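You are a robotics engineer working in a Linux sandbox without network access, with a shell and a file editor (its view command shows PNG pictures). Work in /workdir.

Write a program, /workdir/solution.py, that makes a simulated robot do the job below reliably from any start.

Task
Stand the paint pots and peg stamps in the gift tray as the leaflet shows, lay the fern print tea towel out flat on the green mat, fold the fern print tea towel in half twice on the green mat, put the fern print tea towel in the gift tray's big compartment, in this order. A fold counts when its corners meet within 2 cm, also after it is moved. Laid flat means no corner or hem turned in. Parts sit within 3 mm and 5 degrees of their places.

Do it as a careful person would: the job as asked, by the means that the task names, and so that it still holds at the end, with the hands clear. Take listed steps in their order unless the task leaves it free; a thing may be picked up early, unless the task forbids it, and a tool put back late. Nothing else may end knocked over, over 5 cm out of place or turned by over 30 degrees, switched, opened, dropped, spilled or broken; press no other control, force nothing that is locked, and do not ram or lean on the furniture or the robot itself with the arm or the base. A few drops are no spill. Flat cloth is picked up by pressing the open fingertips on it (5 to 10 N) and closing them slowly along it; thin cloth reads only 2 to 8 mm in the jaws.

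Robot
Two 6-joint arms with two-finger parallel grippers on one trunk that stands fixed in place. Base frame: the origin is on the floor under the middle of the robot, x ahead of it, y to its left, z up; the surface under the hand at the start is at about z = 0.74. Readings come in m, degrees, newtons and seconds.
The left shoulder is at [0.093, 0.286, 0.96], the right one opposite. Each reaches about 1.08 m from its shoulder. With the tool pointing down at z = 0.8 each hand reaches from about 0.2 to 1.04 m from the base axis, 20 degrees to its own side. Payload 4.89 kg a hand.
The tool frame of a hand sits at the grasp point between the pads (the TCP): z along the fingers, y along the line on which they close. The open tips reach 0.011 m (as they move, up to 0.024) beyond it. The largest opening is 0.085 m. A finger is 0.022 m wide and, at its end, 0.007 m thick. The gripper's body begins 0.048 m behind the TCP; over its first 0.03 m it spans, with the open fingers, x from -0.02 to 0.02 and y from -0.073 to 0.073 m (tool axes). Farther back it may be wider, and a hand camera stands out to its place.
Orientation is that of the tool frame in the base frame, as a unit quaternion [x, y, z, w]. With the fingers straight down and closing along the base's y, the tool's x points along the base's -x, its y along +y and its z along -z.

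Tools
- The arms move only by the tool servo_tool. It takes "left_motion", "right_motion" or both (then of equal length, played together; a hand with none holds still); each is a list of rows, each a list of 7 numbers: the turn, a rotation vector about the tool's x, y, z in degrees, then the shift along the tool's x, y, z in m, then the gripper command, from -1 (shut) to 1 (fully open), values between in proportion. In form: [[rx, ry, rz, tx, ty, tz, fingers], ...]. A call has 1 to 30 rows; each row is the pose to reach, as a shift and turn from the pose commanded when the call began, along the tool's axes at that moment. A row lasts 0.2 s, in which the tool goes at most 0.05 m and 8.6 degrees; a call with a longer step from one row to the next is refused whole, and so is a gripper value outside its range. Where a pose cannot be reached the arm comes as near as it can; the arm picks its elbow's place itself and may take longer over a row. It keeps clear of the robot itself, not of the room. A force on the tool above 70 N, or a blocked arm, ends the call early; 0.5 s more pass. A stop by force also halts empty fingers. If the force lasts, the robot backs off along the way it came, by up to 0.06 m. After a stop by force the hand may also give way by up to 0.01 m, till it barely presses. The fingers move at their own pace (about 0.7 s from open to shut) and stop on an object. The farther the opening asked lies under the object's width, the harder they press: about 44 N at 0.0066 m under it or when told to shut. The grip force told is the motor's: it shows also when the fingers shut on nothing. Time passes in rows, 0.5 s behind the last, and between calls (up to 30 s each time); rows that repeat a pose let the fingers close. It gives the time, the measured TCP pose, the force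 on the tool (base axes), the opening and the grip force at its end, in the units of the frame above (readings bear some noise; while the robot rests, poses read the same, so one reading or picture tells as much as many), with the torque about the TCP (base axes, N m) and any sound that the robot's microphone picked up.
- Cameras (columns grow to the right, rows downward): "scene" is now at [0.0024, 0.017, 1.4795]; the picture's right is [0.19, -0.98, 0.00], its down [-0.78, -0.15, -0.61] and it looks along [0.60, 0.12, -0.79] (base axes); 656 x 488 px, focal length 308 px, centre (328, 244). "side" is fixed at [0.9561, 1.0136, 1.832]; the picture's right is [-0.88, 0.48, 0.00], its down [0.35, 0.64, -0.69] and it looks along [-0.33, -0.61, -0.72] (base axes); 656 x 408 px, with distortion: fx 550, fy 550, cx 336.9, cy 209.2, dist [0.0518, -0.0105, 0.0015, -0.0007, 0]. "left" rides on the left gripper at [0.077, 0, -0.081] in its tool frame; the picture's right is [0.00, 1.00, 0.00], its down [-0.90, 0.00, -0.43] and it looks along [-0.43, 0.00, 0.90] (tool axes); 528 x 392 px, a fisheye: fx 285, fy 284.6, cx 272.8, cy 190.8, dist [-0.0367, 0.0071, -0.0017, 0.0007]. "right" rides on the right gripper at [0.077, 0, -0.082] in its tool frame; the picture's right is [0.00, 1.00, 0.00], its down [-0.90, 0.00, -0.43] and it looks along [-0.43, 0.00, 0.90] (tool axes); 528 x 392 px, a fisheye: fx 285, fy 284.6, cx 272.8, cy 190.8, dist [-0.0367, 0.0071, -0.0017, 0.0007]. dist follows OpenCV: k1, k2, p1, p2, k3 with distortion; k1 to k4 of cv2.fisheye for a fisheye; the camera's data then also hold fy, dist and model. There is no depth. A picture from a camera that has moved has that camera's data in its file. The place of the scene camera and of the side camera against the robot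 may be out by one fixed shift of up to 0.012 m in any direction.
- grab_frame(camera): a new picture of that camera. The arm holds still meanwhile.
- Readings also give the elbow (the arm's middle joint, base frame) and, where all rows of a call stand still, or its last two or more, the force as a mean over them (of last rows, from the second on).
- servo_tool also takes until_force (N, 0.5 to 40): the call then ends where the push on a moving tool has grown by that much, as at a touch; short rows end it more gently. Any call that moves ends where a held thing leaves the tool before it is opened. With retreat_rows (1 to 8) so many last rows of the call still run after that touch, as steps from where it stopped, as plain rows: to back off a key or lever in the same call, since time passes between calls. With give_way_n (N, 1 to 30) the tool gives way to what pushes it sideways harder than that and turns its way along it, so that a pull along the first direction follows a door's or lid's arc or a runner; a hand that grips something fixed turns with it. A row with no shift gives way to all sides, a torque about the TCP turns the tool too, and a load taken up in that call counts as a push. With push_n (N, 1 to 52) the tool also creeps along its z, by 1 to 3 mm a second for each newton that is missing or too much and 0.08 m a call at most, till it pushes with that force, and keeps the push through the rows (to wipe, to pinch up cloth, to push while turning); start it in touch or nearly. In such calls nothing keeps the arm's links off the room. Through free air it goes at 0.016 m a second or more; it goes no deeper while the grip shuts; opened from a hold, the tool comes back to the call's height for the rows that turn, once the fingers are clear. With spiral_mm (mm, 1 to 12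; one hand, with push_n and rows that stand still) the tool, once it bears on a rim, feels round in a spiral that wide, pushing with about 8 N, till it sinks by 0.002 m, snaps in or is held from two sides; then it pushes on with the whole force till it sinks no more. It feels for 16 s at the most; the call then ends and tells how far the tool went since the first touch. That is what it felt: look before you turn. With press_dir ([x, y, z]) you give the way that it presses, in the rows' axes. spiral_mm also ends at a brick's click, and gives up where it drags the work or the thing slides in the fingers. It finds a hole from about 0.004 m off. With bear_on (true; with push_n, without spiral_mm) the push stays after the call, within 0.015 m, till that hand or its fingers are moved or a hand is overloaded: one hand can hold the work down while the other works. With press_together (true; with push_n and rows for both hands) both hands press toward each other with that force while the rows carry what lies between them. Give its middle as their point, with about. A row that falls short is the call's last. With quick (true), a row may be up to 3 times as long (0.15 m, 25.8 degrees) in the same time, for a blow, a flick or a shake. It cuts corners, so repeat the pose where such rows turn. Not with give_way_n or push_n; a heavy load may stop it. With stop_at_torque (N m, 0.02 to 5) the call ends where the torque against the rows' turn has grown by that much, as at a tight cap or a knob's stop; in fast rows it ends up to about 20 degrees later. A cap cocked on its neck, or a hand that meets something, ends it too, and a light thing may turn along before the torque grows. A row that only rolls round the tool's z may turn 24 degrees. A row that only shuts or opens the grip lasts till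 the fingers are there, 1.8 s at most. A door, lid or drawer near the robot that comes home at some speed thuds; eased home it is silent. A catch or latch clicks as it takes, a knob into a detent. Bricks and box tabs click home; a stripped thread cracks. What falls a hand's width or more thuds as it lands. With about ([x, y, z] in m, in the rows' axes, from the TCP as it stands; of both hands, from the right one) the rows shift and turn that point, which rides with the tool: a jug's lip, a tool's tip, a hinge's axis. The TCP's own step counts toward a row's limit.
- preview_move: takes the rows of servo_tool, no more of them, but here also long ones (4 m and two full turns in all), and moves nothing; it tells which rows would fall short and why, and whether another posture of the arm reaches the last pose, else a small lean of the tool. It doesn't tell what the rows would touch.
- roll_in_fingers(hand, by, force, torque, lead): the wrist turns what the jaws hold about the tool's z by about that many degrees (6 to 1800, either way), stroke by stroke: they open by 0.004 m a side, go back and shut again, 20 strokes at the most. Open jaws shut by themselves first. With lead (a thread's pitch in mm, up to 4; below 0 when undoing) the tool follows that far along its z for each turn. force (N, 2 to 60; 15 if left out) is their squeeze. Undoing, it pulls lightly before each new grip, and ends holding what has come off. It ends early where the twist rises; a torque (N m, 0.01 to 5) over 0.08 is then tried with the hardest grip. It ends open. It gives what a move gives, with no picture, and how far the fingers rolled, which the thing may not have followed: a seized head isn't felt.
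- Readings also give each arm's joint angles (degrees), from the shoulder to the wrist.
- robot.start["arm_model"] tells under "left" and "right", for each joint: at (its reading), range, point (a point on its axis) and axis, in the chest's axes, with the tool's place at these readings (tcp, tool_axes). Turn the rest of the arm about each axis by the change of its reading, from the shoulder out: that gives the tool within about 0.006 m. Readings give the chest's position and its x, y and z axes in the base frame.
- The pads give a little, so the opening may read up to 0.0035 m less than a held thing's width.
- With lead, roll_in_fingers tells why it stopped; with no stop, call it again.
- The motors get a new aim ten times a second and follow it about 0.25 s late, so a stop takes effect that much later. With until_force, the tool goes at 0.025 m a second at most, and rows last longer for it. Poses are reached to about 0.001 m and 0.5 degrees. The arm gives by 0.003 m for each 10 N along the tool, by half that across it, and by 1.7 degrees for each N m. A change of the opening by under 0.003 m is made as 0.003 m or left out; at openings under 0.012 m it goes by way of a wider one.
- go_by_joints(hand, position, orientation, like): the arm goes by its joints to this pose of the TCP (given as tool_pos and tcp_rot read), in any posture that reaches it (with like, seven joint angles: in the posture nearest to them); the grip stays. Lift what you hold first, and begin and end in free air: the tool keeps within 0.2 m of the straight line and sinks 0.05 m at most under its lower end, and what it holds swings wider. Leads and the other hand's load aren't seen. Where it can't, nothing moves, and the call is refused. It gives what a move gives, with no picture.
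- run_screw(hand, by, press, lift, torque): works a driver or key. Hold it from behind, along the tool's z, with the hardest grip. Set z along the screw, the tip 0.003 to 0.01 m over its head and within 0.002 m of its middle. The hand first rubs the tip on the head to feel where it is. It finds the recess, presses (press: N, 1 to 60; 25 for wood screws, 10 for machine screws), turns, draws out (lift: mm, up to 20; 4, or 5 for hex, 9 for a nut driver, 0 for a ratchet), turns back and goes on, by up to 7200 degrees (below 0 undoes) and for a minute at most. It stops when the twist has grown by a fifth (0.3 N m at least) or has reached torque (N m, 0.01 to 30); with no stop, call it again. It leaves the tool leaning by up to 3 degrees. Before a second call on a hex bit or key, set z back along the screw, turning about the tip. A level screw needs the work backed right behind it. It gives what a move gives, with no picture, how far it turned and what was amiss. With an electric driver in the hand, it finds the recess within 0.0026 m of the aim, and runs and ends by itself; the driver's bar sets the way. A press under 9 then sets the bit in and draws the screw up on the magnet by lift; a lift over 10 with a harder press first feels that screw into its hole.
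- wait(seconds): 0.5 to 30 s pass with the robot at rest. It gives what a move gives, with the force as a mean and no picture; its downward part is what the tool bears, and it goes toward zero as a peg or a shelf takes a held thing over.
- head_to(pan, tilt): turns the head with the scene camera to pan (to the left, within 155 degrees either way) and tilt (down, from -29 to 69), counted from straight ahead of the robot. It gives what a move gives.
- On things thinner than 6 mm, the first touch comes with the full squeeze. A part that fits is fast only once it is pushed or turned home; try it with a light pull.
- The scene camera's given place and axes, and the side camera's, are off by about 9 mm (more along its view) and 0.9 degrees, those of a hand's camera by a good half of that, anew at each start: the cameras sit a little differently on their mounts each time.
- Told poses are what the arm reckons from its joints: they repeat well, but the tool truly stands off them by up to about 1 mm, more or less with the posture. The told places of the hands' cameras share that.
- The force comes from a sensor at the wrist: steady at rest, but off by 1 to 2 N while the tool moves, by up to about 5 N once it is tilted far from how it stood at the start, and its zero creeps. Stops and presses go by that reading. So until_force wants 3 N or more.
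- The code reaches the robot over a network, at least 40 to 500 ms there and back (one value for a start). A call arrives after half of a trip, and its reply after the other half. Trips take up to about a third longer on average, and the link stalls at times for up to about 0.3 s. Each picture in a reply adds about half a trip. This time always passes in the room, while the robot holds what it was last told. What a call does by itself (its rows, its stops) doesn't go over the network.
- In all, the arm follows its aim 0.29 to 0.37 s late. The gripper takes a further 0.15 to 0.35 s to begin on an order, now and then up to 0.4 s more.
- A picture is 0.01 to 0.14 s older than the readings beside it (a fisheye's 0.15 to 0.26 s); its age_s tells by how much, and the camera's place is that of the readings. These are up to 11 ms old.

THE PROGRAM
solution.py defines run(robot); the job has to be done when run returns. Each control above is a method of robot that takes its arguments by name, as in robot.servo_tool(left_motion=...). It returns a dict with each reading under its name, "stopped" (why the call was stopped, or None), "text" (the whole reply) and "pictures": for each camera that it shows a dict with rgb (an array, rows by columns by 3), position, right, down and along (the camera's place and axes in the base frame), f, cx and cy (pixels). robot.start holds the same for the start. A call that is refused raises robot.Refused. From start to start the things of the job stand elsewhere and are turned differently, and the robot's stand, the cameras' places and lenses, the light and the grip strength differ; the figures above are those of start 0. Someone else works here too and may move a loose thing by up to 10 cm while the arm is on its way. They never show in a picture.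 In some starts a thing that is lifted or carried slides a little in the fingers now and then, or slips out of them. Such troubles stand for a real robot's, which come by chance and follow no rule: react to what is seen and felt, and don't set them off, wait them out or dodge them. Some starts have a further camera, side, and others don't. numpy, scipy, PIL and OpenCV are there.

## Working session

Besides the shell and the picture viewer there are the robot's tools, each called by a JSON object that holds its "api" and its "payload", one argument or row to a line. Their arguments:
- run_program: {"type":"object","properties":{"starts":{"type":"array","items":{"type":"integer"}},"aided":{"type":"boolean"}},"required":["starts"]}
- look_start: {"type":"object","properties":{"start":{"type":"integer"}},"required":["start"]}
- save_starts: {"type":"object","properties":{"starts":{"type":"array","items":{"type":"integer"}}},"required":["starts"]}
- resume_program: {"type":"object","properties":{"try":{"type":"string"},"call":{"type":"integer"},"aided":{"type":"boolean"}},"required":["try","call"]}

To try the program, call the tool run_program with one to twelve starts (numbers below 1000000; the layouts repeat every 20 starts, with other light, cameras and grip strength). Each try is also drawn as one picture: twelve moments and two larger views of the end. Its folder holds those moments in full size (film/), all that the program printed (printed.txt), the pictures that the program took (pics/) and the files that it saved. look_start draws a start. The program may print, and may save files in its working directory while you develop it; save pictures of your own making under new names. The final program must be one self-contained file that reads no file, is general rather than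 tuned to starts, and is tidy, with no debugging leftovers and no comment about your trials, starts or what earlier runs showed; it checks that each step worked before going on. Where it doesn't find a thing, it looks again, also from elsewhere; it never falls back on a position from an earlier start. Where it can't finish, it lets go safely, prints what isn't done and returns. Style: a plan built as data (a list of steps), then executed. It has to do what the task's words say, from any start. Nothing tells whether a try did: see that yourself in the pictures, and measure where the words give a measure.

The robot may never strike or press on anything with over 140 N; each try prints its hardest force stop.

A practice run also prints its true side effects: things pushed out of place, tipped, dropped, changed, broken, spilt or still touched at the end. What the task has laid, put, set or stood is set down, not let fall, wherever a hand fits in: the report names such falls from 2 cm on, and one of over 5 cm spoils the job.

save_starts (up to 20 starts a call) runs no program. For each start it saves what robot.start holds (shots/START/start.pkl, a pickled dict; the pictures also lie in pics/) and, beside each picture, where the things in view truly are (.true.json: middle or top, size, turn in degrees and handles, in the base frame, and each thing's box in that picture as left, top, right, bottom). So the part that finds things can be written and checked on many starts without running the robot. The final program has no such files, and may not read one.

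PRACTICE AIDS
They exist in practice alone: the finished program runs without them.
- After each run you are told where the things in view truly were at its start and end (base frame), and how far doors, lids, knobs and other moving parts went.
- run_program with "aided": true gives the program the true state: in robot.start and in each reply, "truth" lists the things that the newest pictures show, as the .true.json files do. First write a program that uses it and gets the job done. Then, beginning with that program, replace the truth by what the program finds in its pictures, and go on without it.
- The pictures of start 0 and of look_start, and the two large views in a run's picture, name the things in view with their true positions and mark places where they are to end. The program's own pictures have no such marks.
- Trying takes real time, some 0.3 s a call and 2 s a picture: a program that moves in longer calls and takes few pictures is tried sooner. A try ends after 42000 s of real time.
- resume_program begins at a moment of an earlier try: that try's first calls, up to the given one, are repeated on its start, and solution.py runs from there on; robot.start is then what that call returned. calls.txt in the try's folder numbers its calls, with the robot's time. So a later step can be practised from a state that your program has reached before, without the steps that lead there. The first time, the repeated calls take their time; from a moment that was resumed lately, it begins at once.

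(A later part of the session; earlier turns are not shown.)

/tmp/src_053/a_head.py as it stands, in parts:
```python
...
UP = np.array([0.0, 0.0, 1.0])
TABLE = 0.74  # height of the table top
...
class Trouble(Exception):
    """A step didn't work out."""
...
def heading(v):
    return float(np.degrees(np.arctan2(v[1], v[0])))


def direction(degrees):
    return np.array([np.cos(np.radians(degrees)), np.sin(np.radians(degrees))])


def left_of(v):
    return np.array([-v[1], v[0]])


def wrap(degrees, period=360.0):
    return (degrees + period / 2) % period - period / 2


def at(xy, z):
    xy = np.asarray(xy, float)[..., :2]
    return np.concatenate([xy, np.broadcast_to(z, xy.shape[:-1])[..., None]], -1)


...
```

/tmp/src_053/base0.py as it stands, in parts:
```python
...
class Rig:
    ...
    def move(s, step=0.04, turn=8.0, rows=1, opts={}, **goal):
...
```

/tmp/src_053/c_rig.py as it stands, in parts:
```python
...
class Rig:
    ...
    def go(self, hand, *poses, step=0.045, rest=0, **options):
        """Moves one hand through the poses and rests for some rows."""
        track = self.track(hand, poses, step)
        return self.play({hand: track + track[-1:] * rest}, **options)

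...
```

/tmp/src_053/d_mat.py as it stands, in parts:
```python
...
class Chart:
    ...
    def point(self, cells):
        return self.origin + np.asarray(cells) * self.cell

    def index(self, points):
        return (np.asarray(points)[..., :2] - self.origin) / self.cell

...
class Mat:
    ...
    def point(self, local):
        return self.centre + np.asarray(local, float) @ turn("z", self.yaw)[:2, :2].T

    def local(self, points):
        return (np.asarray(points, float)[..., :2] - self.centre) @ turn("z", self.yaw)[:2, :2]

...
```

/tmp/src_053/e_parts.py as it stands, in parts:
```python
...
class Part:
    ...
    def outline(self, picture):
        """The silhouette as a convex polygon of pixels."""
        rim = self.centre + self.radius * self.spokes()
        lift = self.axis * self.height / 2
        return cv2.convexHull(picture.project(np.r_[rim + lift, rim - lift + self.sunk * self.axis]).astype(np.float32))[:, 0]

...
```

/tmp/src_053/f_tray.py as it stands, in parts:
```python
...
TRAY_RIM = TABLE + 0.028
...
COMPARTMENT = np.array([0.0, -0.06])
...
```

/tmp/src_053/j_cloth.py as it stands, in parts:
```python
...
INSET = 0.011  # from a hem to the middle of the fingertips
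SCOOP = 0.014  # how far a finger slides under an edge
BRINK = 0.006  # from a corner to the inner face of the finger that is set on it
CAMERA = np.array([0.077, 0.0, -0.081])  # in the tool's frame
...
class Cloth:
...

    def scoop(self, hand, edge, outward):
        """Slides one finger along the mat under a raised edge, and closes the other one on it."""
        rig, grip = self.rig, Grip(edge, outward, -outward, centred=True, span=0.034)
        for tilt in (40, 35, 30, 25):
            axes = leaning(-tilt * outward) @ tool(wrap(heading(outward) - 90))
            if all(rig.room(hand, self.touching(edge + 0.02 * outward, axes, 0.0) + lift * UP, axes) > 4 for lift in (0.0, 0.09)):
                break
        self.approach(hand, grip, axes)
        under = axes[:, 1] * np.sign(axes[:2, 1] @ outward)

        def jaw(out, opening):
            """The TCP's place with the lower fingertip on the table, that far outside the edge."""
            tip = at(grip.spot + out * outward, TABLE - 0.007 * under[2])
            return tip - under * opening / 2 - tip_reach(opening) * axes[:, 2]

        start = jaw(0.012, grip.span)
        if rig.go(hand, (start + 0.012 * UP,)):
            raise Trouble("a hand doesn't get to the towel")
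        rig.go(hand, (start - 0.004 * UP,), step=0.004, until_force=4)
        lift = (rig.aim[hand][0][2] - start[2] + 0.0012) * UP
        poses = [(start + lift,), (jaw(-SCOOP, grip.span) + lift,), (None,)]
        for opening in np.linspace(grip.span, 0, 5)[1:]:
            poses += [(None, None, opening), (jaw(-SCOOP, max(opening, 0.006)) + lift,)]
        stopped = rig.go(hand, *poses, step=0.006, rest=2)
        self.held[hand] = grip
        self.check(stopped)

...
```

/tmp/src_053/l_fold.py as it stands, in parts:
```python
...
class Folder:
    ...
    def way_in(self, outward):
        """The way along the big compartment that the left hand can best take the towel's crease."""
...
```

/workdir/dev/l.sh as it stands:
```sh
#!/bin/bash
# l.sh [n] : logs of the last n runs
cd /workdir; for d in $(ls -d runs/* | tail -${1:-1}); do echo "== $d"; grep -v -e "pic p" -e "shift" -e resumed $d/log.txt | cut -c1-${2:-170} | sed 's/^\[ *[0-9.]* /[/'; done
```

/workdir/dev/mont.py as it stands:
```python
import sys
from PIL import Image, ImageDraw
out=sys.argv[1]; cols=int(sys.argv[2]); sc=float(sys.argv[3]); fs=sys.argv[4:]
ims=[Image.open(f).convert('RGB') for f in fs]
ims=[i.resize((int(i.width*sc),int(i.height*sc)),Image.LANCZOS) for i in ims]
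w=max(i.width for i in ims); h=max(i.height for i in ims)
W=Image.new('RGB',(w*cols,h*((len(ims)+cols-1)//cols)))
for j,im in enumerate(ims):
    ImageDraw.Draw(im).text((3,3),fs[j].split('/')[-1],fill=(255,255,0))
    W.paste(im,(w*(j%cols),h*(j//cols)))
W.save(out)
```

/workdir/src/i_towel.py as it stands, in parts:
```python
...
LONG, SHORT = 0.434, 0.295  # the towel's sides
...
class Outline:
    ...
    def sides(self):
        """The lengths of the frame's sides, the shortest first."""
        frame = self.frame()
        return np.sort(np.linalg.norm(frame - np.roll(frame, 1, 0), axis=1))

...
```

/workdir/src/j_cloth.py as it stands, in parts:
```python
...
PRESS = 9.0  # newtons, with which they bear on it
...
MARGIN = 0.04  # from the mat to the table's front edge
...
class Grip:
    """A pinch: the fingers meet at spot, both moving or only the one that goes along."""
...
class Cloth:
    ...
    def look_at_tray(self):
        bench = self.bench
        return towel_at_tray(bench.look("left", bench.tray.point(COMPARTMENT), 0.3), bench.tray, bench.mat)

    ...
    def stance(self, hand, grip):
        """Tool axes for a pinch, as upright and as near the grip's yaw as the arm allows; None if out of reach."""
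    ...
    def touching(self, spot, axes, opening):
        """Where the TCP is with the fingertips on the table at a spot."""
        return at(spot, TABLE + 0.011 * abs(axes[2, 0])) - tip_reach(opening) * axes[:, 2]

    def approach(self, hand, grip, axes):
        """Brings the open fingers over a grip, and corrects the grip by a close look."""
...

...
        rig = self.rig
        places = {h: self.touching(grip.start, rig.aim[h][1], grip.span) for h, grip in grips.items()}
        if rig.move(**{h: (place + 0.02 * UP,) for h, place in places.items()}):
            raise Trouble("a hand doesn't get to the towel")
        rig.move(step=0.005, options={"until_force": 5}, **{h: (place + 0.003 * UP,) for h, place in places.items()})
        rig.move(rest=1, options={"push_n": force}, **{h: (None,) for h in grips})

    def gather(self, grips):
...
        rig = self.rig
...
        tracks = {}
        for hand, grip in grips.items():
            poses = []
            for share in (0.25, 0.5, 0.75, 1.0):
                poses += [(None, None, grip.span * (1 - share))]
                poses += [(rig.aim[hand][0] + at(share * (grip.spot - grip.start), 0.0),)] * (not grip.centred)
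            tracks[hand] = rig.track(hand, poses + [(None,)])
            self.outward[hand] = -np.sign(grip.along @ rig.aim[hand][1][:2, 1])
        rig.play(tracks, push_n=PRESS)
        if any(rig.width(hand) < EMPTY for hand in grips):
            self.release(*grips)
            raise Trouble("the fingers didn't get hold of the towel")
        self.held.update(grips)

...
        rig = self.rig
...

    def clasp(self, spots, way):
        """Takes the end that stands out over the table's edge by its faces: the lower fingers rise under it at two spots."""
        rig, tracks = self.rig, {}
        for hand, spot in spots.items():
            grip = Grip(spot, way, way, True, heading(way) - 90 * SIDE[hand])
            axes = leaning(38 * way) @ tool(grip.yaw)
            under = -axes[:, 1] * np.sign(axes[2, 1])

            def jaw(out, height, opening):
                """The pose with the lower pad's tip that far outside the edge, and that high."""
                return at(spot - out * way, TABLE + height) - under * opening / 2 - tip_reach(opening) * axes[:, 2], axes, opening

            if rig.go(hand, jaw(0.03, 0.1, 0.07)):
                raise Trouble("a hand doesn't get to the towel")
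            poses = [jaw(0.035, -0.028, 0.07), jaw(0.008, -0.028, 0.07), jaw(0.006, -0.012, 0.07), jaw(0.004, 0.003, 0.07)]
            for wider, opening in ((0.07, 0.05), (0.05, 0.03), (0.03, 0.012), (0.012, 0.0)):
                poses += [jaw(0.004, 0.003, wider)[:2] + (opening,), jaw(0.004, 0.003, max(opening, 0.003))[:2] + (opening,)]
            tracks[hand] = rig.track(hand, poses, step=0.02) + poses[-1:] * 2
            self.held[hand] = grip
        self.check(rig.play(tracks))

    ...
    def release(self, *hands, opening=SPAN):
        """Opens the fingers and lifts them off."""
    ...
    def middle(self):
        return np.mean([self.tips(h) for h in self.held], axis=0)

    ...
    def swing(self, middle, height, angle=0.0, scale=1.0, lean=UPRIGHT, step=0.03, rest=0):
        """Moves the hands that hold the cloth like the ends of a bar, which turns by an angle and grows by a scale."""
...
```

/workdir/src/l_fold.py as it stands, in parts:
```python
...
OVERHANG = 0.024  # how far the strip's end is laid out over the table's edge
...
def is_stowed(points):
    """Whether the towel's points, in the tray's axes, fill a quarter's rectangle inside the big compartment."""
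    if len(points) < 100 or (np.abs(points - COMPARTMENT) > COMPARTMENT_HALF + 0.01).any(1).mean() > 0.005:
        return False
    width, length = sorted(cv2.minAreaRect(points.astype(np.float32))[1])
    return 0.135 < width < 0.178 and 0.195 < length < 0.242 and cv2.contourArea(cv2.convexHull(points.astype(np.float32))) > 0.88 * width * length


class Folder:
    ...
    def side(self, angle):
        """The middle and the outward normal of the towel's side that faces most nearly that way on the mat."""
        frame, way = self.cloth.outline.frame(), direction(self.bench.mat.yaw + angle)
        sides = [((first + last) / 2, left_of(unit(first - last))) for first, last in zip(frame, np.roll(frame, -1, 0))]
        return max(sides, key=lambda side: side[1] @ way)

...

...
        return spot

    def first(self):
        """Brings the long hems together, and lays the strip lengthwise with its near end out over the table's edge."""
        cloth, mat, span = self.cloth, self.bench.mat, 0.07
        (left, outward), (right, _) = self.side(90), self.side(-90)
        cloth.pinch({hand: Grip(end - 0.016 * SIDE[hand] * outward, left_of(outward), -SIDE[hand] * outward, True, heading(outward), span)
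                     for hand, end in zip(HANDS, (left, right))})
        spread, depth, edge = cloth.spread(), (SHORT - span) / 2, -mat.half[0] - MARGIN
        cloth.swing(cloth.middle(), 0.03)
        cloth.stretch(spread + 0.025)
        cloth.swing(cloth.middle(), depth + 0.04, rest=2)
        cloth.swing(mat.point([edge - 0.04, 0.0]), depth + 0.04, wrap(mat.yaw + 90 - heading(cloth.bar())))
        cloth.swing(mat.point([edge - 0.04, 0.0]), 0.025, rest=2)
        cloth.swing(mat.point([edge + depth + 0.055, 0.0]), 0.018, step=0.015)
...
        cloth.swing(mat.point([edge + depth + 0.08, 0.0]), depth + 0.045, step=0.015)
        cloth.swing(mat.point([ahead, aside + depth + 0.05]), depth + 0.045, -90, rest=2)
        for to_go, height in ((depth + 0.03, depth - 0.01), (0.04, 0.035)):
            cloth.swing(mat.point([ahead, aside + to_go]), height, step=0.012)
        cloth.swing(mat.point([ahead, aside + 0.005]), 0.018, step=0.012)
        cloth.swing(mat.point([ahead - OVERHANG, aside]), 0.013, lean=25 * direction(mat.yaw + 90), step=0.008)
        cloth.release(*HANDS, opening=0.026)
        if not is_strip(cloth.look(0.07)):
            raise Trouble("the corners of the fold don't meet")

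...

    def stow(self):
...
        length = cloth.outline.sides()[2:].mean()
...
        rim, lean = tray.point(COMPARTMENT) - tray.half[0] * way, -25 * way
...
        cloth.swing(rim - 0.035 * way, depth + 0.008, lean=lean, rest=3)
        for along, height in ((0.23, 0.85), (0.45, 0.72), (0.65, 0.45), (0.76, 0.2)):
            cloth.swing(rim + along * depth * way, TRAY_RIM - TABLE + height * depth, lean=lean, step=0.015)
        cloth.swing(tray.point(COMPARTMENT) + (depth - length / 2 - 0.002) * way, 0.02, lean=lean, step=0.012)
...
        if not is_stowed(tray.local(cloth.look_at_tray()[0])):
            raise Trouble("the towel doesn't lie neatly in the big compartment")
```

```bash
cd /workdir && python - <<'E'
p='src/j_cloth.py'; s=open(p).read()
a=s.index("    def scoop(self"); b=s.index("    def clasp(self")
s=s[:a]+'''    def slide(self, hand, grip, goal):
        """Presses the open fingertips on all layers, and slides them along the mat till the grip's spot is at a goal."""
        rig = self.rig
        self.approach(hand, grip, self.stance(hand, grip))
        self.press({hand: grip}, 5.0)
        rig.go(hand, (rig.aim[hand][0] + at(goal - grip.spot, 0.0),), step=0.008, rest=1, push_n=5.0)
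        self.release(hand, opening=grip.span)

'''+s[b:]
old=s[s.index("    def gather(self, grips):"):s.index("        tracks = {}\n        for hand, grip in grips.items():\n            poses = []")]
new='''    def press(self, grips, force):
        """Sets the open fingertips of one hand or both on the cloth under them."""
        rig = self.rig
        places = {h: self.touching(grip.start, rig.aim[h][1], grip.span) for h, grip in grips.items()}
        if rig.move(**{h: (place + 0.02 * UP,) for h, place in places.items()}):
            raise Trouble("a hand doesn't get to the towel")
        rig.move(step=0.005, options={"until_force": 5}, **{h: (place + 0.003 * UP,) for h, place in places.items()})
        rig.move(rest=1, options={"push_n": force}, **{h: (None,) for h in grips})

    def gather(self, grips):
        """Presses the fingertips on the cloth and closes them along it."""
        rig = self.rig
        self.press(grips, PRESS)
'''
s=s.replace(old,new).replace("SCOOP = 0.014  # how far a finger slides under an edge\n","")
open(p,'w').write(s)
p='src/l_fold.py'; s=open(p).read()
a=s.index("    def way_in(self"); 
s=s[:a]+'''    def stow(self):
        """Slides the second crease over the table's edge, takes it and draws the towel over the rim into the big compartment."""
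        cloth, mat, tray = self.cloth, self.bench.mat, self.bench.tray
        length = cloth.outline.sides()[2:].mean()
        cloth.clasp({"left": self.to_edge()}, direction(mat.yaw))
        depth, way = length - OVERHANG + 0.002, direction(90 + wrap(tray.yaw - 90, 180))
        rim, lean = tray.point(COMPARTMENT) - tray.half[0] * way, -25 * way
        cloth.swing(cloth.middle()[:2] + 0.15 * depth * direction(mat.yaw), 0.5 * depth, step=0.02)
        cloth.swing(cloth.middle()[:2] + 0.4 * depth * direction(mat.yaw), depth + 0.07, step=0.02)
        cloth.swing(rim - 0.035 * way, depth + 0.07, heading(way) - mat.yaw, lean=lean)
        cloth.swing(rim - 0.035 * way, depth + 0.008, lean=lean, rest=3)
        for along, height in ((0.23, 0.85), (0.45, 0.72), (0.65, 0.45), (0.76, 0.2)):
            cloth.swing(rim + along * depth * way, TRAY_RIM - TABLE + height * depth, lean=lean, step=0.015)
        cloth.swing(tray.point(COMPARTMENT) + (depth - length / 2 - 0.002) * way, 0.02, lean=lean, step=0.012)
        cloth.release("left", opening=0.024)
        if not is_stowed(tray.local(cloth.look_at_tray()[0])):
            raise Trouble("the towel doesn't lie neatly in the big compartment")


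'''
s=s.replace('''    def first(self):''','''    def to_edge(self):
        """Slides the towel toward the robot till its near side stands out over the table's edge; gives the middle there."""
        mat, (near, outward) = self.bench.mat, self.side(180)
        spot = mat.point([-mat.half[0] - MARGIN, self.aside()])
        grip = Grip(near - 0.04 * outward, left_of(outward), -outward, centred=True, span=0.075)
        self.cloth.slide("left", grip, spot + (0.04 - OVERHANG) * direction(mat.yaw))
        return spot

    def first(self):''')
s=s.replace('''        aside = min(np.interp(mat.centre[0], [0.68, 0.78], [-0.04, 0.04]) - mat.centre[1], 0.1)
''','')
s=s.replace("        ahead = edge + LONG / 2\n","        ahead, aside = edge + LONG / 2, self.aside() - 0.04\n")
s=s.replace('''    def to_edge(self):''','''    def aside(self):
        """How far to the left on the mat the strip lies, where both arms reach its ends."""
        centre = self.bench.mat.centre
        return min(np.interp(centre[0], [0.68, 0.78], [0.0, 0.08]) - centre[1], 0.14)

    def to_edge(self):''')
open(p,'w').write(s)
E
sed -i 's/^_spy_settle.*//' exp/full.py; dev/x.sh r16 'name, bench, rig, cloth = resumed(robot); folds(bench, cloth, 0, 3)'; cat src/i_towel.py src/k_spread.py src/m_plan.py
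```

```text
ATTR? outline min 545
2254 solution.py
# ---------------------------------------------------------------- seeing the towel

LONG, SHORT = 0.434, 0.295  # the towel's sides
PACE = 0.002  # spacing of an outline's points


def is_white(colour):
    red, green, blue = np.moveaxis(colour, -1, 0)
    return (red > 0.88 * green) & (red < 1.14 * green) & (blue > 0.82 * green) & (blue < 1.08 * green)


def towel_at_tray(picture, tray, mat):
    """The points of the largest white patch in or beside the tray, and how deep each lies inside its edge."""
    chart = Chart(tray.point(COMPARTMENT), 0.3, 0.002)
    colour = chart.view(picture, smooth(picture), TRAY_FLOOR + 0.004)
    in_tray = (np.abs(tray.local(chart.points)) < tray.half + 0.01).all(-1)
    ahead = mat.local(chart.points)[..., 0]
    white = is_white(colour) & (colour[..., 1] > np.percentile(colour[in_tray, 1], 30)) & (in_tray | (np.abs(ahead) < mat.half[0] + 0.02))
    patch = ndimage.binary_fill_holes(closed(largest(opened(white, 2)), 6))
    return chart.points[patch], ndimage.distance_transform_edt(patch)[patch] * chart.cell


def towel_mask(picture, chart, mat):
    """Where a picture shows the towel on a chart of the table top, and where it shows anything at all."""
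    colour = chart.view(picture, smooth(picture, 0.6), TABLE)
    seen = chart.view(picture, picture.clear.astype(np.float32), TABLE) > 0.99
    red, green, blue = np.moveaxis(colour, -1, 0)
    on_mat = (np.abs(mat.local(chart.points)) < mat.half - 0.003).all(-1)
    bare = is_mat(colour) & (blue < 0.885 * green)
    level = np.median(green[bare & on_mat & seen]) if (bare & on_mat & seen).any() else 80.0
    white = is_white(colour) & (green > 0.95 * level)
    teal = (red < 0.9 * green) & (blue > 0.885 * green) & (green > 0.8 * level)
    brown = (red > 1.1 * green) & (red < 1.8 * green) & (blue + 0.36 * red > 1.21 * green) & (blue < 0.9 * green) & (green > 0.6 * level)
    cloth = np.where(on_mat, ~bare & (colour.max(-1) > 0.4 * level), white | teal | brown) & seen
    labels, count = ndimage.label(opened(closed(opened(cloth, 1), 1), 2))
    pieces = 1 + np.flatnonzero(ndimage.sum(white & on_mat, labels, 1 + np.arange(count)) * chart.cell ** 2 > 0.001)
    return ndimage.binary_fill_holes(np.isin(labels, pieces)), seen


def resample(ring):
    """A closed line with its points evenly spaced."""
    ring = np.r_[ring, ring[:1]]
    steps = np.r_[0, np.cumsum(np.linalg.norm(np.diff(ring[:, :2], axis=0), axis=1))]
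    marks = np.linspace(0, steps[-1], int(steps[-1] / PACE), endpoint=False)
    return np.stack([np.interp(marks, steps, column) for column in ring.T], -1)


def fit_line(points):
    """Middle, direction (from the first point to the last) and scatter of the line through points."""
    middle = points.mean(0)
    way = np.linalg.svd(points - middle, full_matrices=False)[2][0]
    way = way * np.sign(way @ (points[-1] - points[0]) + 1e-12)
    return middle, way, float(np.std((points - middle) @ left_of(way)))


def crossing(line, other):
    """Where two lines, each given by a point and a direction, meet."""
    return line[0] + line[1] * ((other[0] - line[0]) @ left_of(other[1])) / (line[1] @ left_of(other[1]))


def signed_depth(mask):
    """How many cells each cell lies inside a mask's edge; below zero outside."""
    depth = ndimage.distance_transform_edt(mask) - ndimage.distance_transform_edt(~mask)
    return depth - 0.5 * np.sign(depth)


class Corner:
    """A bend of the outline: its tip, the ways along both edges, and how unlike a bare corner of the towel it is."""

    def __init__(self, outline, index):
        self.index = index
        arcs = [outline.arc(index + way * 4, index + way * 20) for way in (1, -1)]
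        (first, ahead, scatter), (second, behind, other_scatter) = (fit_line(arc[:, :2]) for arc in arcs)
        self.edges = {1: ahead, -1: behind}
        self.angle = (heading(behind) - heading(ahead)) % 360
        self.inward = direction(heading(ahead) + self.angle / 2)
        self.tip = outline.points[index]
        if 25 < self.angle < 155:
            self.tip = crossing((first, ahead), (second, behind))
        self.height = max(float(np.mean(arc[:, 2])) for arc in arcs)
        self.flaw = (abs(self.angle - 90) / 15 + max(self.height - 0.003, 0) / 0.008 + max(scatter, other_scatter) / 0.002
                     + max(distance(self.tip, outline.points[index]) - 0.004, 0) / 0.005)


class Outline:
    """The towel's outline from above, anticlockwise, with the height of the edge from its shift between views."""

    def __init__(self, pictures, mat, nearer=0.0):
        chart = self.chart = Chart(mat.point([-nearer / 2, 0.0]), mat.half + [0.028 + nearer / 2, 0.07], 0.0012)
        masks, seen = (np.array(layers) for layers in zip(*(towel_mask(p, chart, mat) for p in pictures)))
        self.mask = ndimage.binary_fill_holes(largest(2 * masks.sum(0) >= np.maximum(seen.sum(0), 1)))
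        if self.mask.sum() * chart.cell ** 2 < 0.004:
            raise Trouble("the towel isn't to be seen")
        ring = max(cv2.findContours(self.mask.astype(np.uint8), cv2.RETR_EXTERNAL, cv2.CHAIN_APPROX_NONE)[0], key=len)[::-1, 0]
        ring = resample(ndimage.gaussian_filter1d(chart.point(ring), 1.5, axis=0, mode="wrap"))
        tangents = np.roll(ring, -2, 0) - np.roll(ring, 2, 0)
        normals = tangents[:, ::-1] * [1, -1] / np.maximum(np.linalg.norm(tangents, axis=1, keepdims=True), 1e-9)
        cells = chart.index(ring)[:, ::-1].T
        shifts, slopes, weights = [], [], []
        for picture, mask, clear in zip(pictures, masks, seen):
            shifts.append(ndimage.map_coordinates(signed_depth(mask), cells, order=1, mode="nearest") * chart.cell)
            slopes.append(((ring - picture.place[:2]) * normals).sum(1) / (picture.place[2] - TABLE))
            margin = chart.lookup(ndimage.distance_transform_edt(clear), ring) * chart.cell
            weights.append(margin > np.abs(shifts[-1]) + 0.004)
        shifts, slopes, weights = np.array(shifts), np.array(slopes), np.array(weights) + 1e-6
        shift, slope = (np.average(values, axis=0, weights=weights) for values in (shifts, slopes))
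        moments = [ndimage.gaussian_filter1d((weights * (slopes - slope) * values).sum(0), 2, mode="wrap")
                   for values in (shifts - shift, slopes - slope)]
        heights = np.clip(moments[0] / (moments[1] + 0.003), 0, 0.06)
        ring = resample(np.c_[ring + normals * (shift - heights * slope)[:, None], heights])
        self.points, self.heights = ring[:, :2], ring[:, 2]
        self.area = cv2.contourArea(self.points.astype(np.float32))
        self.centre = chart.points[self.mask].mean(0)
        self.corners = self.find_corners()

    def arc(self, first, last):
        """The points from one index to another, with their heights."""
        indices = np.arange(first, last, 1 if last > first else -1) % len(self.points)
        return np.c_[self.points[indices], self.heights[indices]]

    def find_corners(self):
        """The convex bends, the most corner-like first."""
        ahead, behind = (np.roll(self.points, way, 0) - self.points for way in (-8, 8))
        bend = ahead[:, 0] * behind[:, 1] - ahead[:, 1] * behind[:, 0]
        angles = np.degrees(np.arctan2(bend, (ahead * behind).sum(1))) % 360
        peaks = np.flatnonzero((angles == ndimage.minimum_filter1d(angles, 13, mode="wrap")) & (angles < 150))
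        return sorted((Corner(self, index) for index in peaks), key=lambda corner: corner.flaw)

    def frame(self):
        """The four points, anticlockwise, where the lines along the sides of a roughly rectangular outline meet."""
        box = cv2.boxPoints(cv2.minAreaRect(self.points.astype(np.float32))).astype(float)
        box = sorted(box, key=lambda point: heading(point - box.mean(0)))
        lines = []
        for first, last in zip(box, np.roll(box, -1, 0)):
            along, inward = ((self.points - first) @ way for way in (unit(last - first), left_of(unit(last - first))))
            side = self.points[(np.abs(along / distance(first, last) - 0.5) < 0.42) & (inward < 0.04)]
            lines.append(fit_line(side if len(side) > 10 else np.array([first, last])))
        return np.array([crossing(lines[k - 1], lines[k]) for k in range(4)])

    def sides(self):
        """The lengths of the frame's sides, the shortest first."""
        frame = self.frame()
        return np.sort(np.linalg.norm(frame - np.roll(frame, 1, 0), axis=1))

    def gaps(self):
        """How far the outline stays from each point of the frame."""
        return np.linalg.norm(self.points - self.frame()[:, None], axis=2).min(1)

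    def has_edge(self, corner, point):
        """Whether a straight edge runs from a corner toward a point."""
        count = int(0.65 * distance(corner.tip, point) / PACE)
        lines = (fit_line(self.arc(corner.index + 4 * way, corner.index + count * way)[:, :2]) for way in (1, -1))
        return any(scatter < 0.007 and along @ unit(point - corner.tip) > 0.87 for _, along, scatter in lines)

    def corner_near(self, point):
        return min(self.corners, key=lambda corner: distance(corner.tip, point))

    def shift(self, picture, spot, mat):
        """How far the outline around a spot is off in a closer picture; None if it doesn't fit there."""
        chart = Chart(spot, 0.2, 0.001)
        mask, seen = towel_mask(picture, chart, mat)
        points = picture.on_plane(picture.project(at(self.points, TABLE + self.heights)), TABLE)
        margin = ndimage.distance_transform_edt(np.pad(seen, 1))[1:-1, 1:-1] * chart.cell
        points = points[chart.lookup(margin, points) > 0.012]
        if len(points) < 20 or not mask.any():
            return None
        weights = np.exp(-np.linalg.norm(points - spot, axis=1) / 0.06)
        depths = signed_depth(mask) * chart.cell

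        def gaps(shift):
            return ndimage.map_coordinates(depths, chart.index(points + shift)[:, ::-1].T, order=1, mode="nearest")

        shift = least_squares(lambda s: np.r_[weights * gaps(s), 0.1 * s], np.zeros(2), x_scale=0.01, loss="soft_l1", f_scale=0.001).x
        return shift if np.average(np.abs(gaps(shift)), weights=weights) < 0.008 and np.linalg.norm(shift) < 0.015 else None


# ---------------------------------------------------------------- spreading the towel

SPREAD_STEPS = 24

Move = collections.namedtuple("Move", "cost grips then")  # pinches by hand, and what is done with them


class Spreader:
    """Goes hand over hand from corner to corner: lays the towel by a diagonal, by a short hem, and at last by a long hem."""

    def __init__(self, cloth):
        self.cloth, self.bench = cloth, cloth.bench
        self.chance = np.random.default_rng(0)
        self.sequels = None  # lists the moves for the free hand while the other one holds on
        self.shunned = []
        self.lays = self.lays_in_a_row = 0

    def is_flat(self, outline):
        """Whether the towel lies on the mat at its full size, with no hem or corner turned in."""
        mat, slack = self.bench.mat, 0.001 * np.clip(self.lays - 2, 0, 5)
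        return bool(outline.area > (0.975 - 2 * slack) * LONG * SHORT and outline.gaps().max() < 0.011 + slack
                    and (outline.sides() > np.array([SHORT, SHORT, LONG, LONG]) - 0.007 - slack).all()
                    and (np.abs(mat.local(outline.frame())) < mat.half).all())

    def grip_at(self, outline, corner, toward):
        """A pinch at a corner, if it can be along the edge that runs most nearly toward a point."""
        for way in sorted((1, -1), key=lambda w: corner.edges[w] @ (corner.tip - toward)):
            grip = Grip.at_corner(corner.tip, corner.edges[way], way * left_of(corner.edges[way]))
            finger = grip.spot + np.array([[0.0, -0.004], [0.012, -0.002], [0.012, 0.01]]) @ [grip.along, grip.inward]
            if corner.flaw < 4 and outline.chart.lookup(outline.mask, finger).all():
                return grip
        return Grip(corner.tip + 0.034 * corner.inward, left_of(corner.inward), corner.inward, centred=True)

    def doubt(self, corner):
        """The cost of relying on a corner; chance keeps a choice that leads nowhere from being made again and again."""
        shunned = sum(distance(corner.tip, spot) < 0.06 for spot in self.shunned)
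        return min(corner.flaw, 4) + 3 * shunned + self.chance.uniform(0, 0.4)

    def any_corners(self, outline, hands):
        """Moves that begin anew, with the towel hanging from one corner."""
        for corner in outline.corners:
            grip = self.grip_at(outline, corner, outline.centre)
            for hand in hands:
                across = SIDE[hand] * self.bench.mat.local(grip.spot)[1] < 0
                yield Move(20 + self.doubt(corner) - 8 * distance(corner.tip, outline.centre) + across, {hand: grip}, self.hang)

    def far_hem(self, outline):
        """The move that lays a nearly flat towel once more."""
        frame = outline.frame()
        for first, last in zip(frame, np.roll(frame, -1, 0)):
            along, corners = unit(last - first), [outline.corner_near(first), outline.corner_near(last)]
            clean = all(c.flaw < 3.5 and distance(c.tip, end) < 0.025 for c, end in zip(corners, (first, last)))
            if clean and along[1] > 0.8 and distance(first, last) > LONG - 0.04 and self.lays_in_a_row < 3:
                grips = {hand: Grip.at_corner(corner.tip, -SIDE[hand] * along, left_of(along)) for hand, corner in zip(HANDS, corners[::-1])}
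                yield Move(0, grips, self.lay_by_long_hem)

    def far_ends(self, outline, holder):
        """Moves that take the corner which hung lowest."""
        anchor = self.cloth.tips(holder)
        for corner in outline.corners:
            grip, length = self.grip_at(outline, corner, anchor[:2]), distance(at(corner.tip, TABLE), anchor)
            yield Move(10 + self.doubt(corner) / 2 - 30 * length, {OTHER[holder]: grip}, self.lay_by_diagonal)

    def hem_ends(self, outline, holder, lengths, side, then):
        """Moves that take the other end of a hem, beyond which the towel lies toward the robot (side 1) or away from it (-1)."""
        anchor = self.cloth.tips(holder)
        for corner in outline.corners:
            grip, length = self.grip_at(outline, corner, anchor[:2]), distance(at(corner.tip, TABLE), anchor)
            lies = SIDE[holder] * left_of(anchor[:2] - corner.tip) @ corner.inward
            if lengths[0] < length < lengths[1] and side * lies > 0 and corner.flaw < 3.5 and outline.has_edge(corner, anchor[:2]):
                yield Move(self.doubt(corner), {OTHER[holder]: grip}, then)

    def is_feasible(self, move):
        """Whether the pinches lie on the mat, within reach and clear of the other hand; turns them to suit the move."""
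        cloth, mat = self.cloth, self.bench.mat
        if len({*move.grips, *cloth.held}) == 2:
            left, right = (move.grips[h].spot if h in move.grips else cloth.tips(h)[:2] for h in HANDS)
            if distance(left, right) < 0.17 or left[1] - right[1] < 0.05:
                return False
            for grip in move.grips.values():
                grip.yaw = wrap(heading(left - right) - 90)
        return all((np.abs(mat.local(grip.start)) < mat.half + 0.005).all() and cloth.stance(hand, grip) is not None
                   for hand, grip in move.grips.items())

    def hand_over(self, keeper):
        if OTHER[keeper] in self.cloth.held:
            self.shunned = [self.cloth.tips(OTHER[keeper])[:2]]
            self.cloth.release(OTHER[keeper])

    def hang(self, keeper):
        self.hand_over(keeper)
        self.cloth.trail(keeper)
        self.sequels, self.shunned, self.lays_in_a_row = self.far_ends, [], 0

    def lay_by_diagonal(self, keeper):
        """Leaves the towel as a triangle, out of which its other two corners stand."""
        cloth = self.cloth
        spread = cloth.hoist()
        if spread < 0.39:
            return self.hang(keeper)
        cloth.lay_out(1, *((0.25, [0.08, 0.0]) if spread > LONG else (0.28, [0.12, 0.0])))
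        self.hand_over(keeper)
        self.sequels = functools.partial(self.hem_ends, lengths=(0.19, 0.34), side=-1, then=self.lay_by_short_hem)

    def lay_by_short_hem(self, keeper):
        """Leaves the towel drawn out toward the robot, with its far corners bare."""
        cloth = self.cloth
        if cloth.hoist() > SHORT:
            return self.hang(keeper)
        cloth.lay_out(-1, 0.28, [-0.21, -0.08 * SIDE[keeper]], floor=0.12)
        self.hand_over(keeper)
        cloth.swing(self.bench.mat.point([-0.19, 0.2 * SIDE[keeper]]), 0.1)
        self.sequels = functools.partial(self.hem_ends, lengths=(0.3, 0.45), side=1, then=self.lay_by_long_hem)

    def lay_by_long_hem(self, keeper):
        cloth = self.cloth
        if not 0.32 < cloth.hoist() < LONG - 0.015:
            return self.hang(keeper)
        cloth.lay_out(1, SHORT - 2 * INSET, [SHORT / 2 - INSET - 0.012, 0.0])
        cloth.smooth_out()
        self.lays, self.lays_in_a_row = self.lays + 1, self.lays_in_a_row + 1

    def advance(self):
        """Looks, and makes the next move; tells whether the towel lies flat."""
        cloth = self.cloth
        holder = next(iter(cloth.held), None)
        if holder and self.sequels is None:
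            self.hang(holder)
        outline = cloth.look() if holder else cloth.find()
        if holder:
            moves = [*self.sequels(outline, holder), *self.any_corners(outline, [OTHER[holder]])]
        elif self.is_flat(outline):
            return True
        else:
            moves = [*self.far_hem(outline), *self.any_corners(outline, HANDS)]
        move = next(filter(self.is_feasible, sorted(moves, key=lambda move: move.cost)), None)
        if move is None:
            self.sequels = None
            raise Trouble("no corner of the towel is within reach")
        keeper = list(move.grips)[-1]
        if len(move.grips) + len(cloth.held) == 1:
            self.bench.park(OTHER[keeper])
        self.shunned += [grip.start for grip in move.grips.values()]
        cloth.pinch(move.grips)
        self.sequels, self.shunned = None, []
        move.then(keeper)
        return False

    def spread(self):
        """Lays the towel out flat on the mat."""
        cloth, troubles = self.cloth, 0
        self.sequels, self.shunned, self.lays_in_a_row = None, [], 0
        for _ in range(SPREAD_STEPS):
            try:
                if self.advance():
                    return
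                troubles = 0
            except Trouble as trouble:
                print(f"{trouble}; looking again")
                troubles += 1
                cloth.free_empty_hands()
                if troubles % 3 == 0 or len(cloth.held) == 2:
                    cloth.put_down()
                elif troubles % 3 == 2:
                    self.sequels = None
        raise Trouble("the towel doesn't lie flat")


# ---------------------------------------------------------------- the plan

SETBACKS = 10  # how many failed steps are made good before the robot gives up

Step = collections.namedtuple("Step", "what action needs", defaults=[None])  # needs tests the towel's outline


def make_plan(bench, cloth):
    packer, spreader, folder = Packer(bench), Spreader(cloth), Folder(cloth)
    return [
        Step("find the mat and the tray", bench.get_bearings),
        *(Step(f"stand the {name} in its hole", functools.partial(packer.pack, name)) for name in HOLES),
        Step("check that every part sits in its hole", packer.review),
        Step("lay the towel out flat on the mat", spreader.spread),
        Step("fold the towel in half", folder.first, spreader.is_flat),
        Step("fold the towel in half again", folder.second, is_strip),
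        Step("find the tray again", packer.review, is_quarter),
        Step("put the towel in the big compartment", folder.stow, is_quarter),
        Step("take the hands away", bench.stand_back)]


def recover(plan, index, bench, cloth):
    """Lets go after a failed step, and gives the latest step up to it for which the towel is fit."""
    outline = None
    with contextlib.suppress(Trouble):
        cloth.put_down()
        bench.let_go()
        outline = cloth.look() if plan[index].needs else None
    while plan[index].needs and not (outline and plan[index].needs(outline)):
        index -= 1
    return index


def run(robot):
    bench = Bench(robot)
    cloth = Cloth(bench)
    plan, index, setbacks = make_plan(bench, cloth), 0, 0
    while index < len(plan) and setbacks <= SETBACKS:
        try:
            plan[index].action()
            index += 1
        except Trouble as trouble:
            print(f"Couldn't {plan[index].what}: {trouble}.")
            index, setbacks = recover(plan, index, bench, cloth), setbacks + 1
    print("Not done: " + "; ".join(step.what for step in plan[index:]) + "." if plan[index:] else "The job is done.")
```

{"api": "resume_program", "payload": {
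  "try": "032_start8",
  "call": 141,
  "aided": true
}}

```text
start 8: the program ran to its end; ended at 440 s after 117 calls; force stops 0; side effects: none; picture: runs/063_start8/film.png
truly, at the start (base frame, m): gift tray middle [0.841, 0.408, 0.754], turned 87.0 degrees; teal fabric paint pot middle [0.815, -0.35, 0.771], turned -90.0 degrees; yellow fabric paint pot middle [0.676, -0.521, 0.758], turned 177.0 degrees; pink fabric paint pot middle [0.611, -0.338, 0.758], turned -92.0 degrees; blue fabric paint pot middle [0.848, -0.469, 0.771], turned 28.0 degrees; green peg stamp middle [0.789, -0.444, 0.771], turned 111.0 degrees; red peg stamp middle [0.88, -0.35, 0.771], turned 130.0 degrees; black peg stamp middle [0.748, -0.339, 0.771], turned 160.0 degrees; fern print tea towel middle [0.756, -0.104, 0.759], its own corners [[0.861, -0.022, 0.758], [0.814, -0.134, 0.741], [0.706, -0.188, 0.741], [0.668, 0.026, 0.741]], 31% lying open; green mat top [0.775, -0.03, 0.74], turned -90.0 degrees; gift tray's big compartment top [0.901, 0.405, 0.745], turned 87.0 degrees; small parts board middle [0.785, -0.39, 0.744], turned -90.0 degrees
truly, at the end (base frame, m): gift tray middle [0.841, 0.408, 0.754], turned 87.0 degrees; teal fabric paint pot middle [0.815, -0.35, 0.771], turned -90.0 degrees; yellow fabric paint pot middle [0.676, -0.521, 0.758], turned 177.0 degrees; pink fabric paint pot middle [0.611, -0.338, 0.758], turned -92.0 degrees; blue fabric paint pot middle [0.848, -0.469, 0.771], turned 28.0 degrees; green peg stamp middle [0.789, -0.444, 0.771], turned 111.0 degrees; red peg stamp middle [0.88, -0.35, 0.771], turned 130.0 degrees; black peg stamp middle [0.748, -0.339, 0.771], turned 160.0 degrees; fern print tea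 towel middle [0.898, 0.411, 0.749], its own corners [[0.823, 0.308, 0.747], [0.825, 0.307, 0.752], [0.828, 0.309, 0.754], [0.823, 0.315, 0.746]], 26% lying open; green mat top [0.775, -0.03, 0.74], turned -90.0 degrees; gift tray's big compartment top [0.901, 0.405, 0.745], turned 87.0 degrees; small parts board middle [0.785, -0.39, 0.744], turned -90.0 degrees
ab 431 cd 434 bc 12 da 6 ac 431 bd 434
ab 6 cd 11 bc 11 da 7 ac 12 bd 5
ab 5 cd 11 bc 4 da 7 ac 9 bd 10
t 439.5 real 2542
```

```bash
cd /workdir; dev/l.sh 1 170 | cut -c1-170
```

```text
== runs/063_start8
[c7] o01 area 1.00 [0.2, 0.8, 1.1, 1.1] [439. 297.] T [[611, -230, 747], [618, 192, 741], [904, 187, 741], [900, -243, 741]] open 0.99 top 0.752 sides [422, 286, 4
[c7] START ab 422 cd 430 bc 286 da 289 ac 510 bd 518 a(611,-230,7) b(618,192,1) c(904,187,1) d(900,-243,1)
[c17] pinch left [762.3 176.8] yaw 90 tilt 0 w 0.0027 took 20 c [-13, -113, 1]
[c17] pinch right [ 759.4 -226.6] yaw 90 tilt 0 w 0.0027 took 20 d [17, -110, 1]
[c19] s02 swing tip [762.3 176.9  24.6] [2.7, 2.7] a(646,-238,2) b(649,194,1) c(874,189,1) d(870,-242,1)
[c20]    stop: stopped in row 5 (left hand): touch  ([0.7619, 0.1816, 0.788], [-0.4, -2.0, -0.4], 0.0027) ([0.7591, -0.2317, 0.7889], [-0.1, 2.3, -0.9], 0.0027)
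[c22] stretch 0.404 -> 0.409 of 0.428 [0.0027, 0.0027] ['c [-7, -106, 23]', 'd [11, -106, 23]']
[c24] s04 swing tip [762.  179.8 152.4] [2.7, 2.7] a(753,-240,33) b(762,191,33) c(763,190,37) d(755,-240,35)
[c26] s05 swing tip [504.8 174.4 152.3] [2.7, 2.7] a(510,-245,33) b(516,185,33) c(517,184,38) d(512,-245,35)
[c28] s06 swing tip [504.9 174.5  25. ] [2.7, 2.7] a(499,-245,-95) b(505,185,-95) c(506,185,-90) d(501,-245,-93)
[c30] s07 swing tip [712.3 174.7  17.9] [2.7, 2.7] a(599,-245,4) b(599,186,1) c(606,187,1) d(601,-246,2)
[c32] s08 swing tip [737.  174.7 157.5] [2.7, 2.7] a(747,-245,37) b(743,186,39) c(744,187,42) d(750,-245,37)
[c34] s09 swing tip [966.6 198.5 157.5] [2.7, 2.7] a(548,196,38) b(979,191,41) c(979,186,46) d(546,193,38)
[c36] s10 swing tip [966.7 178.5 102.5] [2.7, 2.7] a(552,197,1) b(973,191,1) c(979,164,1) d(548,182,1)
[c38] s11 swing tip [966.8  76.1  35.2] [2.7, 2.7] a(553,189,4) b(979,184,1) c(980,167,1) d(547,174,9)
[c40] s12 swing tip [966.8  41.   18.1] [2.7, 2.7] a(550,157,11) b(980,157,1) c(981,142,1) d(547,141,14)
[c42] s13 swing tip [942.8  35.9  13.2] [2.7, 2.7] a(527,152,-1) b(958,153,1) c(958,140,1) d(524,147,-2)
[c45] s14 release tip [905.6   6.4  64.4] [25.5, 25.8] a(528,151,-1) b(959,153,1) c(959,141,1) d(525,146,-2)
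[c53] o02 area 0.51 [0.6, 1.0, 1.6, 1.7] [440. 154.] T [[528, 151, 739], [959, 153, 741], [959, 141, 741], [525, 146, 738]] open 0.5 top 0.753 sides [431, 12, 434,
[c53] FOLD ab 431 cd 434 bc 12 da 6 ac 431 bd 434 [148.3 149.2 433.3 438.4] [2.4 2.1 6.1 3.8] a(528,151,-1) b(959,153,1) c(959,141,1) d(525,146,-2)
[c58] CLASP [0.0044, 0.0027] ['d [5, -1, -15]', 'd [-124, 2, -13]'] a(529,146,23) b(954,153,1) c(955,142,1) d(531,144,16)
[c60] s15 swing tip [404.5 137.3  12.1] [3.1, 2.7] a(395,143,33) b(808,150,1) c(809,139,1) d(397,142,26)
[c62] s16 swing tip [501.  138.3 110.9] [3.1, 2.7] a(496,145,133) b(808,150,1) c(809,139,1) d(497,143,126)
[c64] s17 swing tip [597.2 139.1 176.4] [3.1, 2.7] a(598,146,198) b(808,150,1) c(809,139,1) d(597,144,192)
[c66] s18 swing tip [693.8 139.9  99.2] [3.1, 2.4] a(700,147,119) b(808,150,1) c(809,139,1) d(698,145,115)
[c68] s19 swing tip [755.2 140.3  41. ] [3.1, 2.4] a(764,147,59) b(808,150,1) c(809,139,1) d(762,146,55)
[c70] s20 swing tip [789.6 140.9  17.8] [3.1, 2.7] a(798,148,36) b(811,150,1) c(812,140,1) d(795,147,33)
[c73] s21 release tip [815.9 141.4  76.5] [29.9, 29.6] a(816,151,4) b(811,151,1) c(812,140,1) d(809,150,5)
[c81] o03 area 0.26 [0.8, 1.2, 1.3, 1.7] [223. 155.] T [[816, 151, 744], [811, 151, 741], [812, 140, 741], [809, 150, 745]] open 0.26 top 0.761 sides [6, 11, 11, 7
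[c81] FOLD ab 6 cd 11 bc 11 da 7 ac 12 bd 5 [152.2 153.7 220.5 221.7] [3.5 4.2 3.3 5.9] a(816,151,4) b(811,151,1) c(812,140,1) d(809,150,5)
[c85]    stop: stopped in row 4 (left hand): touch  ([0.6401, 0.0742, 0.7583], [-0.6, 0.2, 1.4], 0.0751)
[c90] s22 release tip [560.6  76.   62. ] [75.1, 29.6] a(739,152,4) b(734,152,1) c(735,141,1) d(732,151,5)
[c94] CLASP [0.0051, 0.0296] ['d [76, 144, 114]', 'c [-99, 591, 202]'] a(734,152,4) b(731,152,1) c(732,141,1) d(727,151,5)
[c96] s23 swing tip [572.   75.3  99.5] [4.4, 29.6] a(706,152,4) b(702,151,1) c(703,140,1) d(699,150,5)
[c98] s24 swing tip [651.7  75.4 268.8] [4.4, 29.6] a(663,140,72) b(631,140,74) c(632,134,76) d(670,143,82)
[c100] s25 swing tip [892.3 240.1 269. ] [4.4, 29.6] a(852,246,67) b(837,231,72) c(841,227,79) d(852,253,75)
[c102] s26 swing tip [892.3 240.2 206.9] [4.4, 29.6] a(856,249,5) b(839,235,9) c(843,230,16) d(856,256,13)
[c104] s27 swing tip [896.7 320.8 197.1] [4.4, 29.6] a(820,265,15) b(823,262,16) c(826,263,20) d(825,271,22)
[c106] s28 swing tip [898.7 364.6 171.5] [4.4, 29.6] a(818,263,20) b(821,258,23) c(824,259,26) d(823,270,25)
[c108] s29 swing tip [900.8 404.1 117.4] [4.4, 29.6] a(816,287,7) b(818,285,12) c(821,288,15) d(816,297,6)
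[c110] s30 swing tip [901.9 426.3  67.7] [4.4, 29.6] a(816,288,6) b(818,285,12) c(821,288,15) d(816,297,6)
[c112] s31 swing tip [905.2 491.1  20.1] [4.4, 29.6] a(823,308,7) b(825,306,12) c(828,309,14) d(823,314,6)
[c115] s32 release tip [906.4 520.7  83.9] [24.5, 29.6] a(823,308,7) b(825,307,12) c(828,309,14) d(823,315,6)
[c117] FOLD ab 5 cd 11 bc 4 da 7 ac 9 bd 10 [152.2 153.7 220.5 221.7] [3.5 4.2 3.3 5.9] a(823,308,7) b(825,307,12) c(828,309,14) d(823,315,6)
```

```bash
cd /workdir && ls -d runs/053_*; for s in 39 34 23 29; do python dev/fs.py runs/053_start$s | head -3 | cut -c1-420; done; python dev/mont.py dev/m.png 5 0.62 runs/053_start39/o0{1,2,3,4,5}.png runs/053_start34/o0{1,2,3,4,5}.png runs/053_start23/o0{3,4,5,6,7}.png runs/053_start29/o0{1,2,3,4,5}.png
```

```text
runs/053_start22
runs/053_start23
runs/053_start25
runs/053_start26
runs/053_start29
runs/053_start31
runs/053_start32
runs/053_start34
runs/053_start35
runs/053_start37
runs/053_start38
runs/053_start39
053_start39: te? ye... pi bl gr re bl. found7 max1mm/0deg/-1z t399
   |c229 o01 .24 L3d hang |c244 o02 .39 R2b diag s414 |c269 o03 .58 L2c shor s230 |c294 o04 .71 R3a hang |c312 o05 .38 L3c diag s484 |c337 o06 .56 R2d hang |c355 o07 .31 L4c diag s378 hang |c378 o08 .46 R5a diag s396 |c403 o09 .49 L3b hang |c421 o10 .38 R2d diag s488 |c447 o11 .45 L3c hang |c465 o12 .30 R6a diag s404 |c490 o13 .21 L4b shor s338 hang |c513 o14 .35 R3d diag s419 |c538 o15 .57 L3a shor s251 |c563 o16 .7
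   |c788 o25 .17 L4c hang |c803 o26 .24 R7a diag s351 hang |c826 o27 .44 L3c diag s467 |c851 o28 .48 R3b shor s235 |c876 o29 .82 L3a long s376 |c903 o30 .90 (386 212 431 270) L2a R2b long s329 |c932 o31 .92 (373 211 431 280) L2d hang |c947 o32 .58 R3b diag s456 |c972 o33 .53 L3c shor s206 |c997 o34 .75 R3d long s381 |c1024 o35 .97 (414 263 424 287) L3c R3d long s346 |c1053 o36 .98 (414 271 429 283) L3c R3d long s346 
053_start34: te? ye pi bl.. gr re bl? found6 max2mm/0deg/-1zx t385
   |c219 o01 .24 L4d hang |c234 o02 .40 R2b diag s418 |c259 o03 .48 L2c shor s244 |c284 o04 .78 R3d long s379 |c311 o05 .98 (433 283 416 286) L2b hang |c326 o06 .35 R2d diag s496 |c352 o07 .39 L2c hang |c370 o08 .40 R3a diag s496 |c396 o09 .42 L2b hang |c414 o10 .35 R2d diag s460 |c439 o11 .52 L2c hang |c457 o12 .31 R7a diag s420 |c482 o13 .42 L2c hang !slip |c501 o14 .17 R2b hang |c517 o15 .52 L2d diag s481 |c542 o1
   |c763 o25 .17 R4a hang |c779 o26 .42 L3d diag s383 hang |c802 o27 .40 R2b diag s439 |c827 o28 .50 L2c shor s191 |c852 o29 .71 R2a hang |c870 o30 .45 L4c diag s467 |c895 o31 .52 R8b shor s188 |c920 o32 .74 L2a long s380 |c947 o33 .95 (414 272 399 257) L3a hang |c962 o34 .41 R2c diag s474 |c987 o35 .48 L2d hang |c1005 o36 .42 R3b diag s482 |c1030 o37 .55 L2c shor s243 |c1055 o38 .73 R3d long s379 |c1082 o39 .96 (429
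053_start23: te? ye! yellow pot didn't get t? pi^ bl! blue pot's hole isn't t? gr....x! fingers missed gree???????! fingers missed gree???? re! red stamp didn't get th?x bl. found7 max1mm/0deg/-1zx t661
   |c413 o01 .24 L4d hang |c428 o02 .40 R3b diag s414 |c453 o03 .52 L3c shor s244 |c478 o04 .79 R2d long s383 |c505 o05 .98 (434 264 426 292) L3c R3d long s346 |c534 o06 .99 (433 287 412 290) L2c R3d long s330 |c563 o07 1.00 (433 281 425 292) R3d hang |c579 o08 .52 L3b diag s487 |c604 o09 .60 R3a hang |c622 o10 .44 L6c diag s453 |c647 o11 .56 R3d hang |c665 o12 .34 L3b diag s451 |c690 o13 .53 R3c shor s204 |c715 o14 
   |c967 o25 .16 R3b hang |c983 o26 .47 L4d diag s396 |c1008 o27 .50 R3a shor s225 |c1033 o28 .64 L3b long s417 |c1060 o29 .87 (408 247 418 241) L2c hang |c1075 o30 .34 R2a diag s475 |c1101 o31 .47 L3d shor s218 |c1126 o32 .59 R2b hang |c1144 o33 .36 L4d diag s336 hang |c1167 o34 .49 R3b diag s483 |c1192 o35 .55 L2a hang |c1210 o36 .39 R2c diag s415 |c1235 o37 .51 L3d hang |c1253 o38 .33 R3b diag s478 |c1278 o39 .51 
053_start29: te? ye......x! yellow pot didn't get t?^ pi^......x bl gr re bl found7 max2mm/0deg/-1z t545
   |c312 o01 .24 L9d hang |c327 o02 .33 R2b diag s390 |c352 o03 .60 L2a hang |c370 o04 .42 R2c diag s456 |c395 o05 .52 L2d hang |c413 o06 .36 R3b diag s387 hang |c436 o07 .39 L2d diag s504 |c461 o08 .55 R2c hang |c479 o09 .30 L40a |c495 o10 .29 L2a diag s493 |c521 o11 .47 R2b hang |c539 o12 .34 L3d diag s452 |c564 o13 .34 R7b hang |c582 o14 .29 L3d diag s376 hang |c605 o15 .30 R6c diag s399 |c630 o16 .33 L8a hang |c6
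   |c852 o25 .99 (435 285 392 252) L3a R3b long s345 |c881 o26 .98 (434 285 392 251) L2a R3b long s346 |c910 o27 .98 (435 286 393 252) L3a R3b long s346 |c939 o28 .98 (433 284 392 252) L2a hang |c954 o29 .37 R4c diag s461 |c979 o30 .52 L2d hang |c997 o31 .40 R3b diag s450 |c1022 o32 .52 L2a hang |c1040 o33 .38 R2b diag s431 |c1065 o34 .47 L2b hang |c1083 o35 .42 R3d diag s399 |c1108 o36 .51 L3c hang |c1126 o37 .41 R3
```

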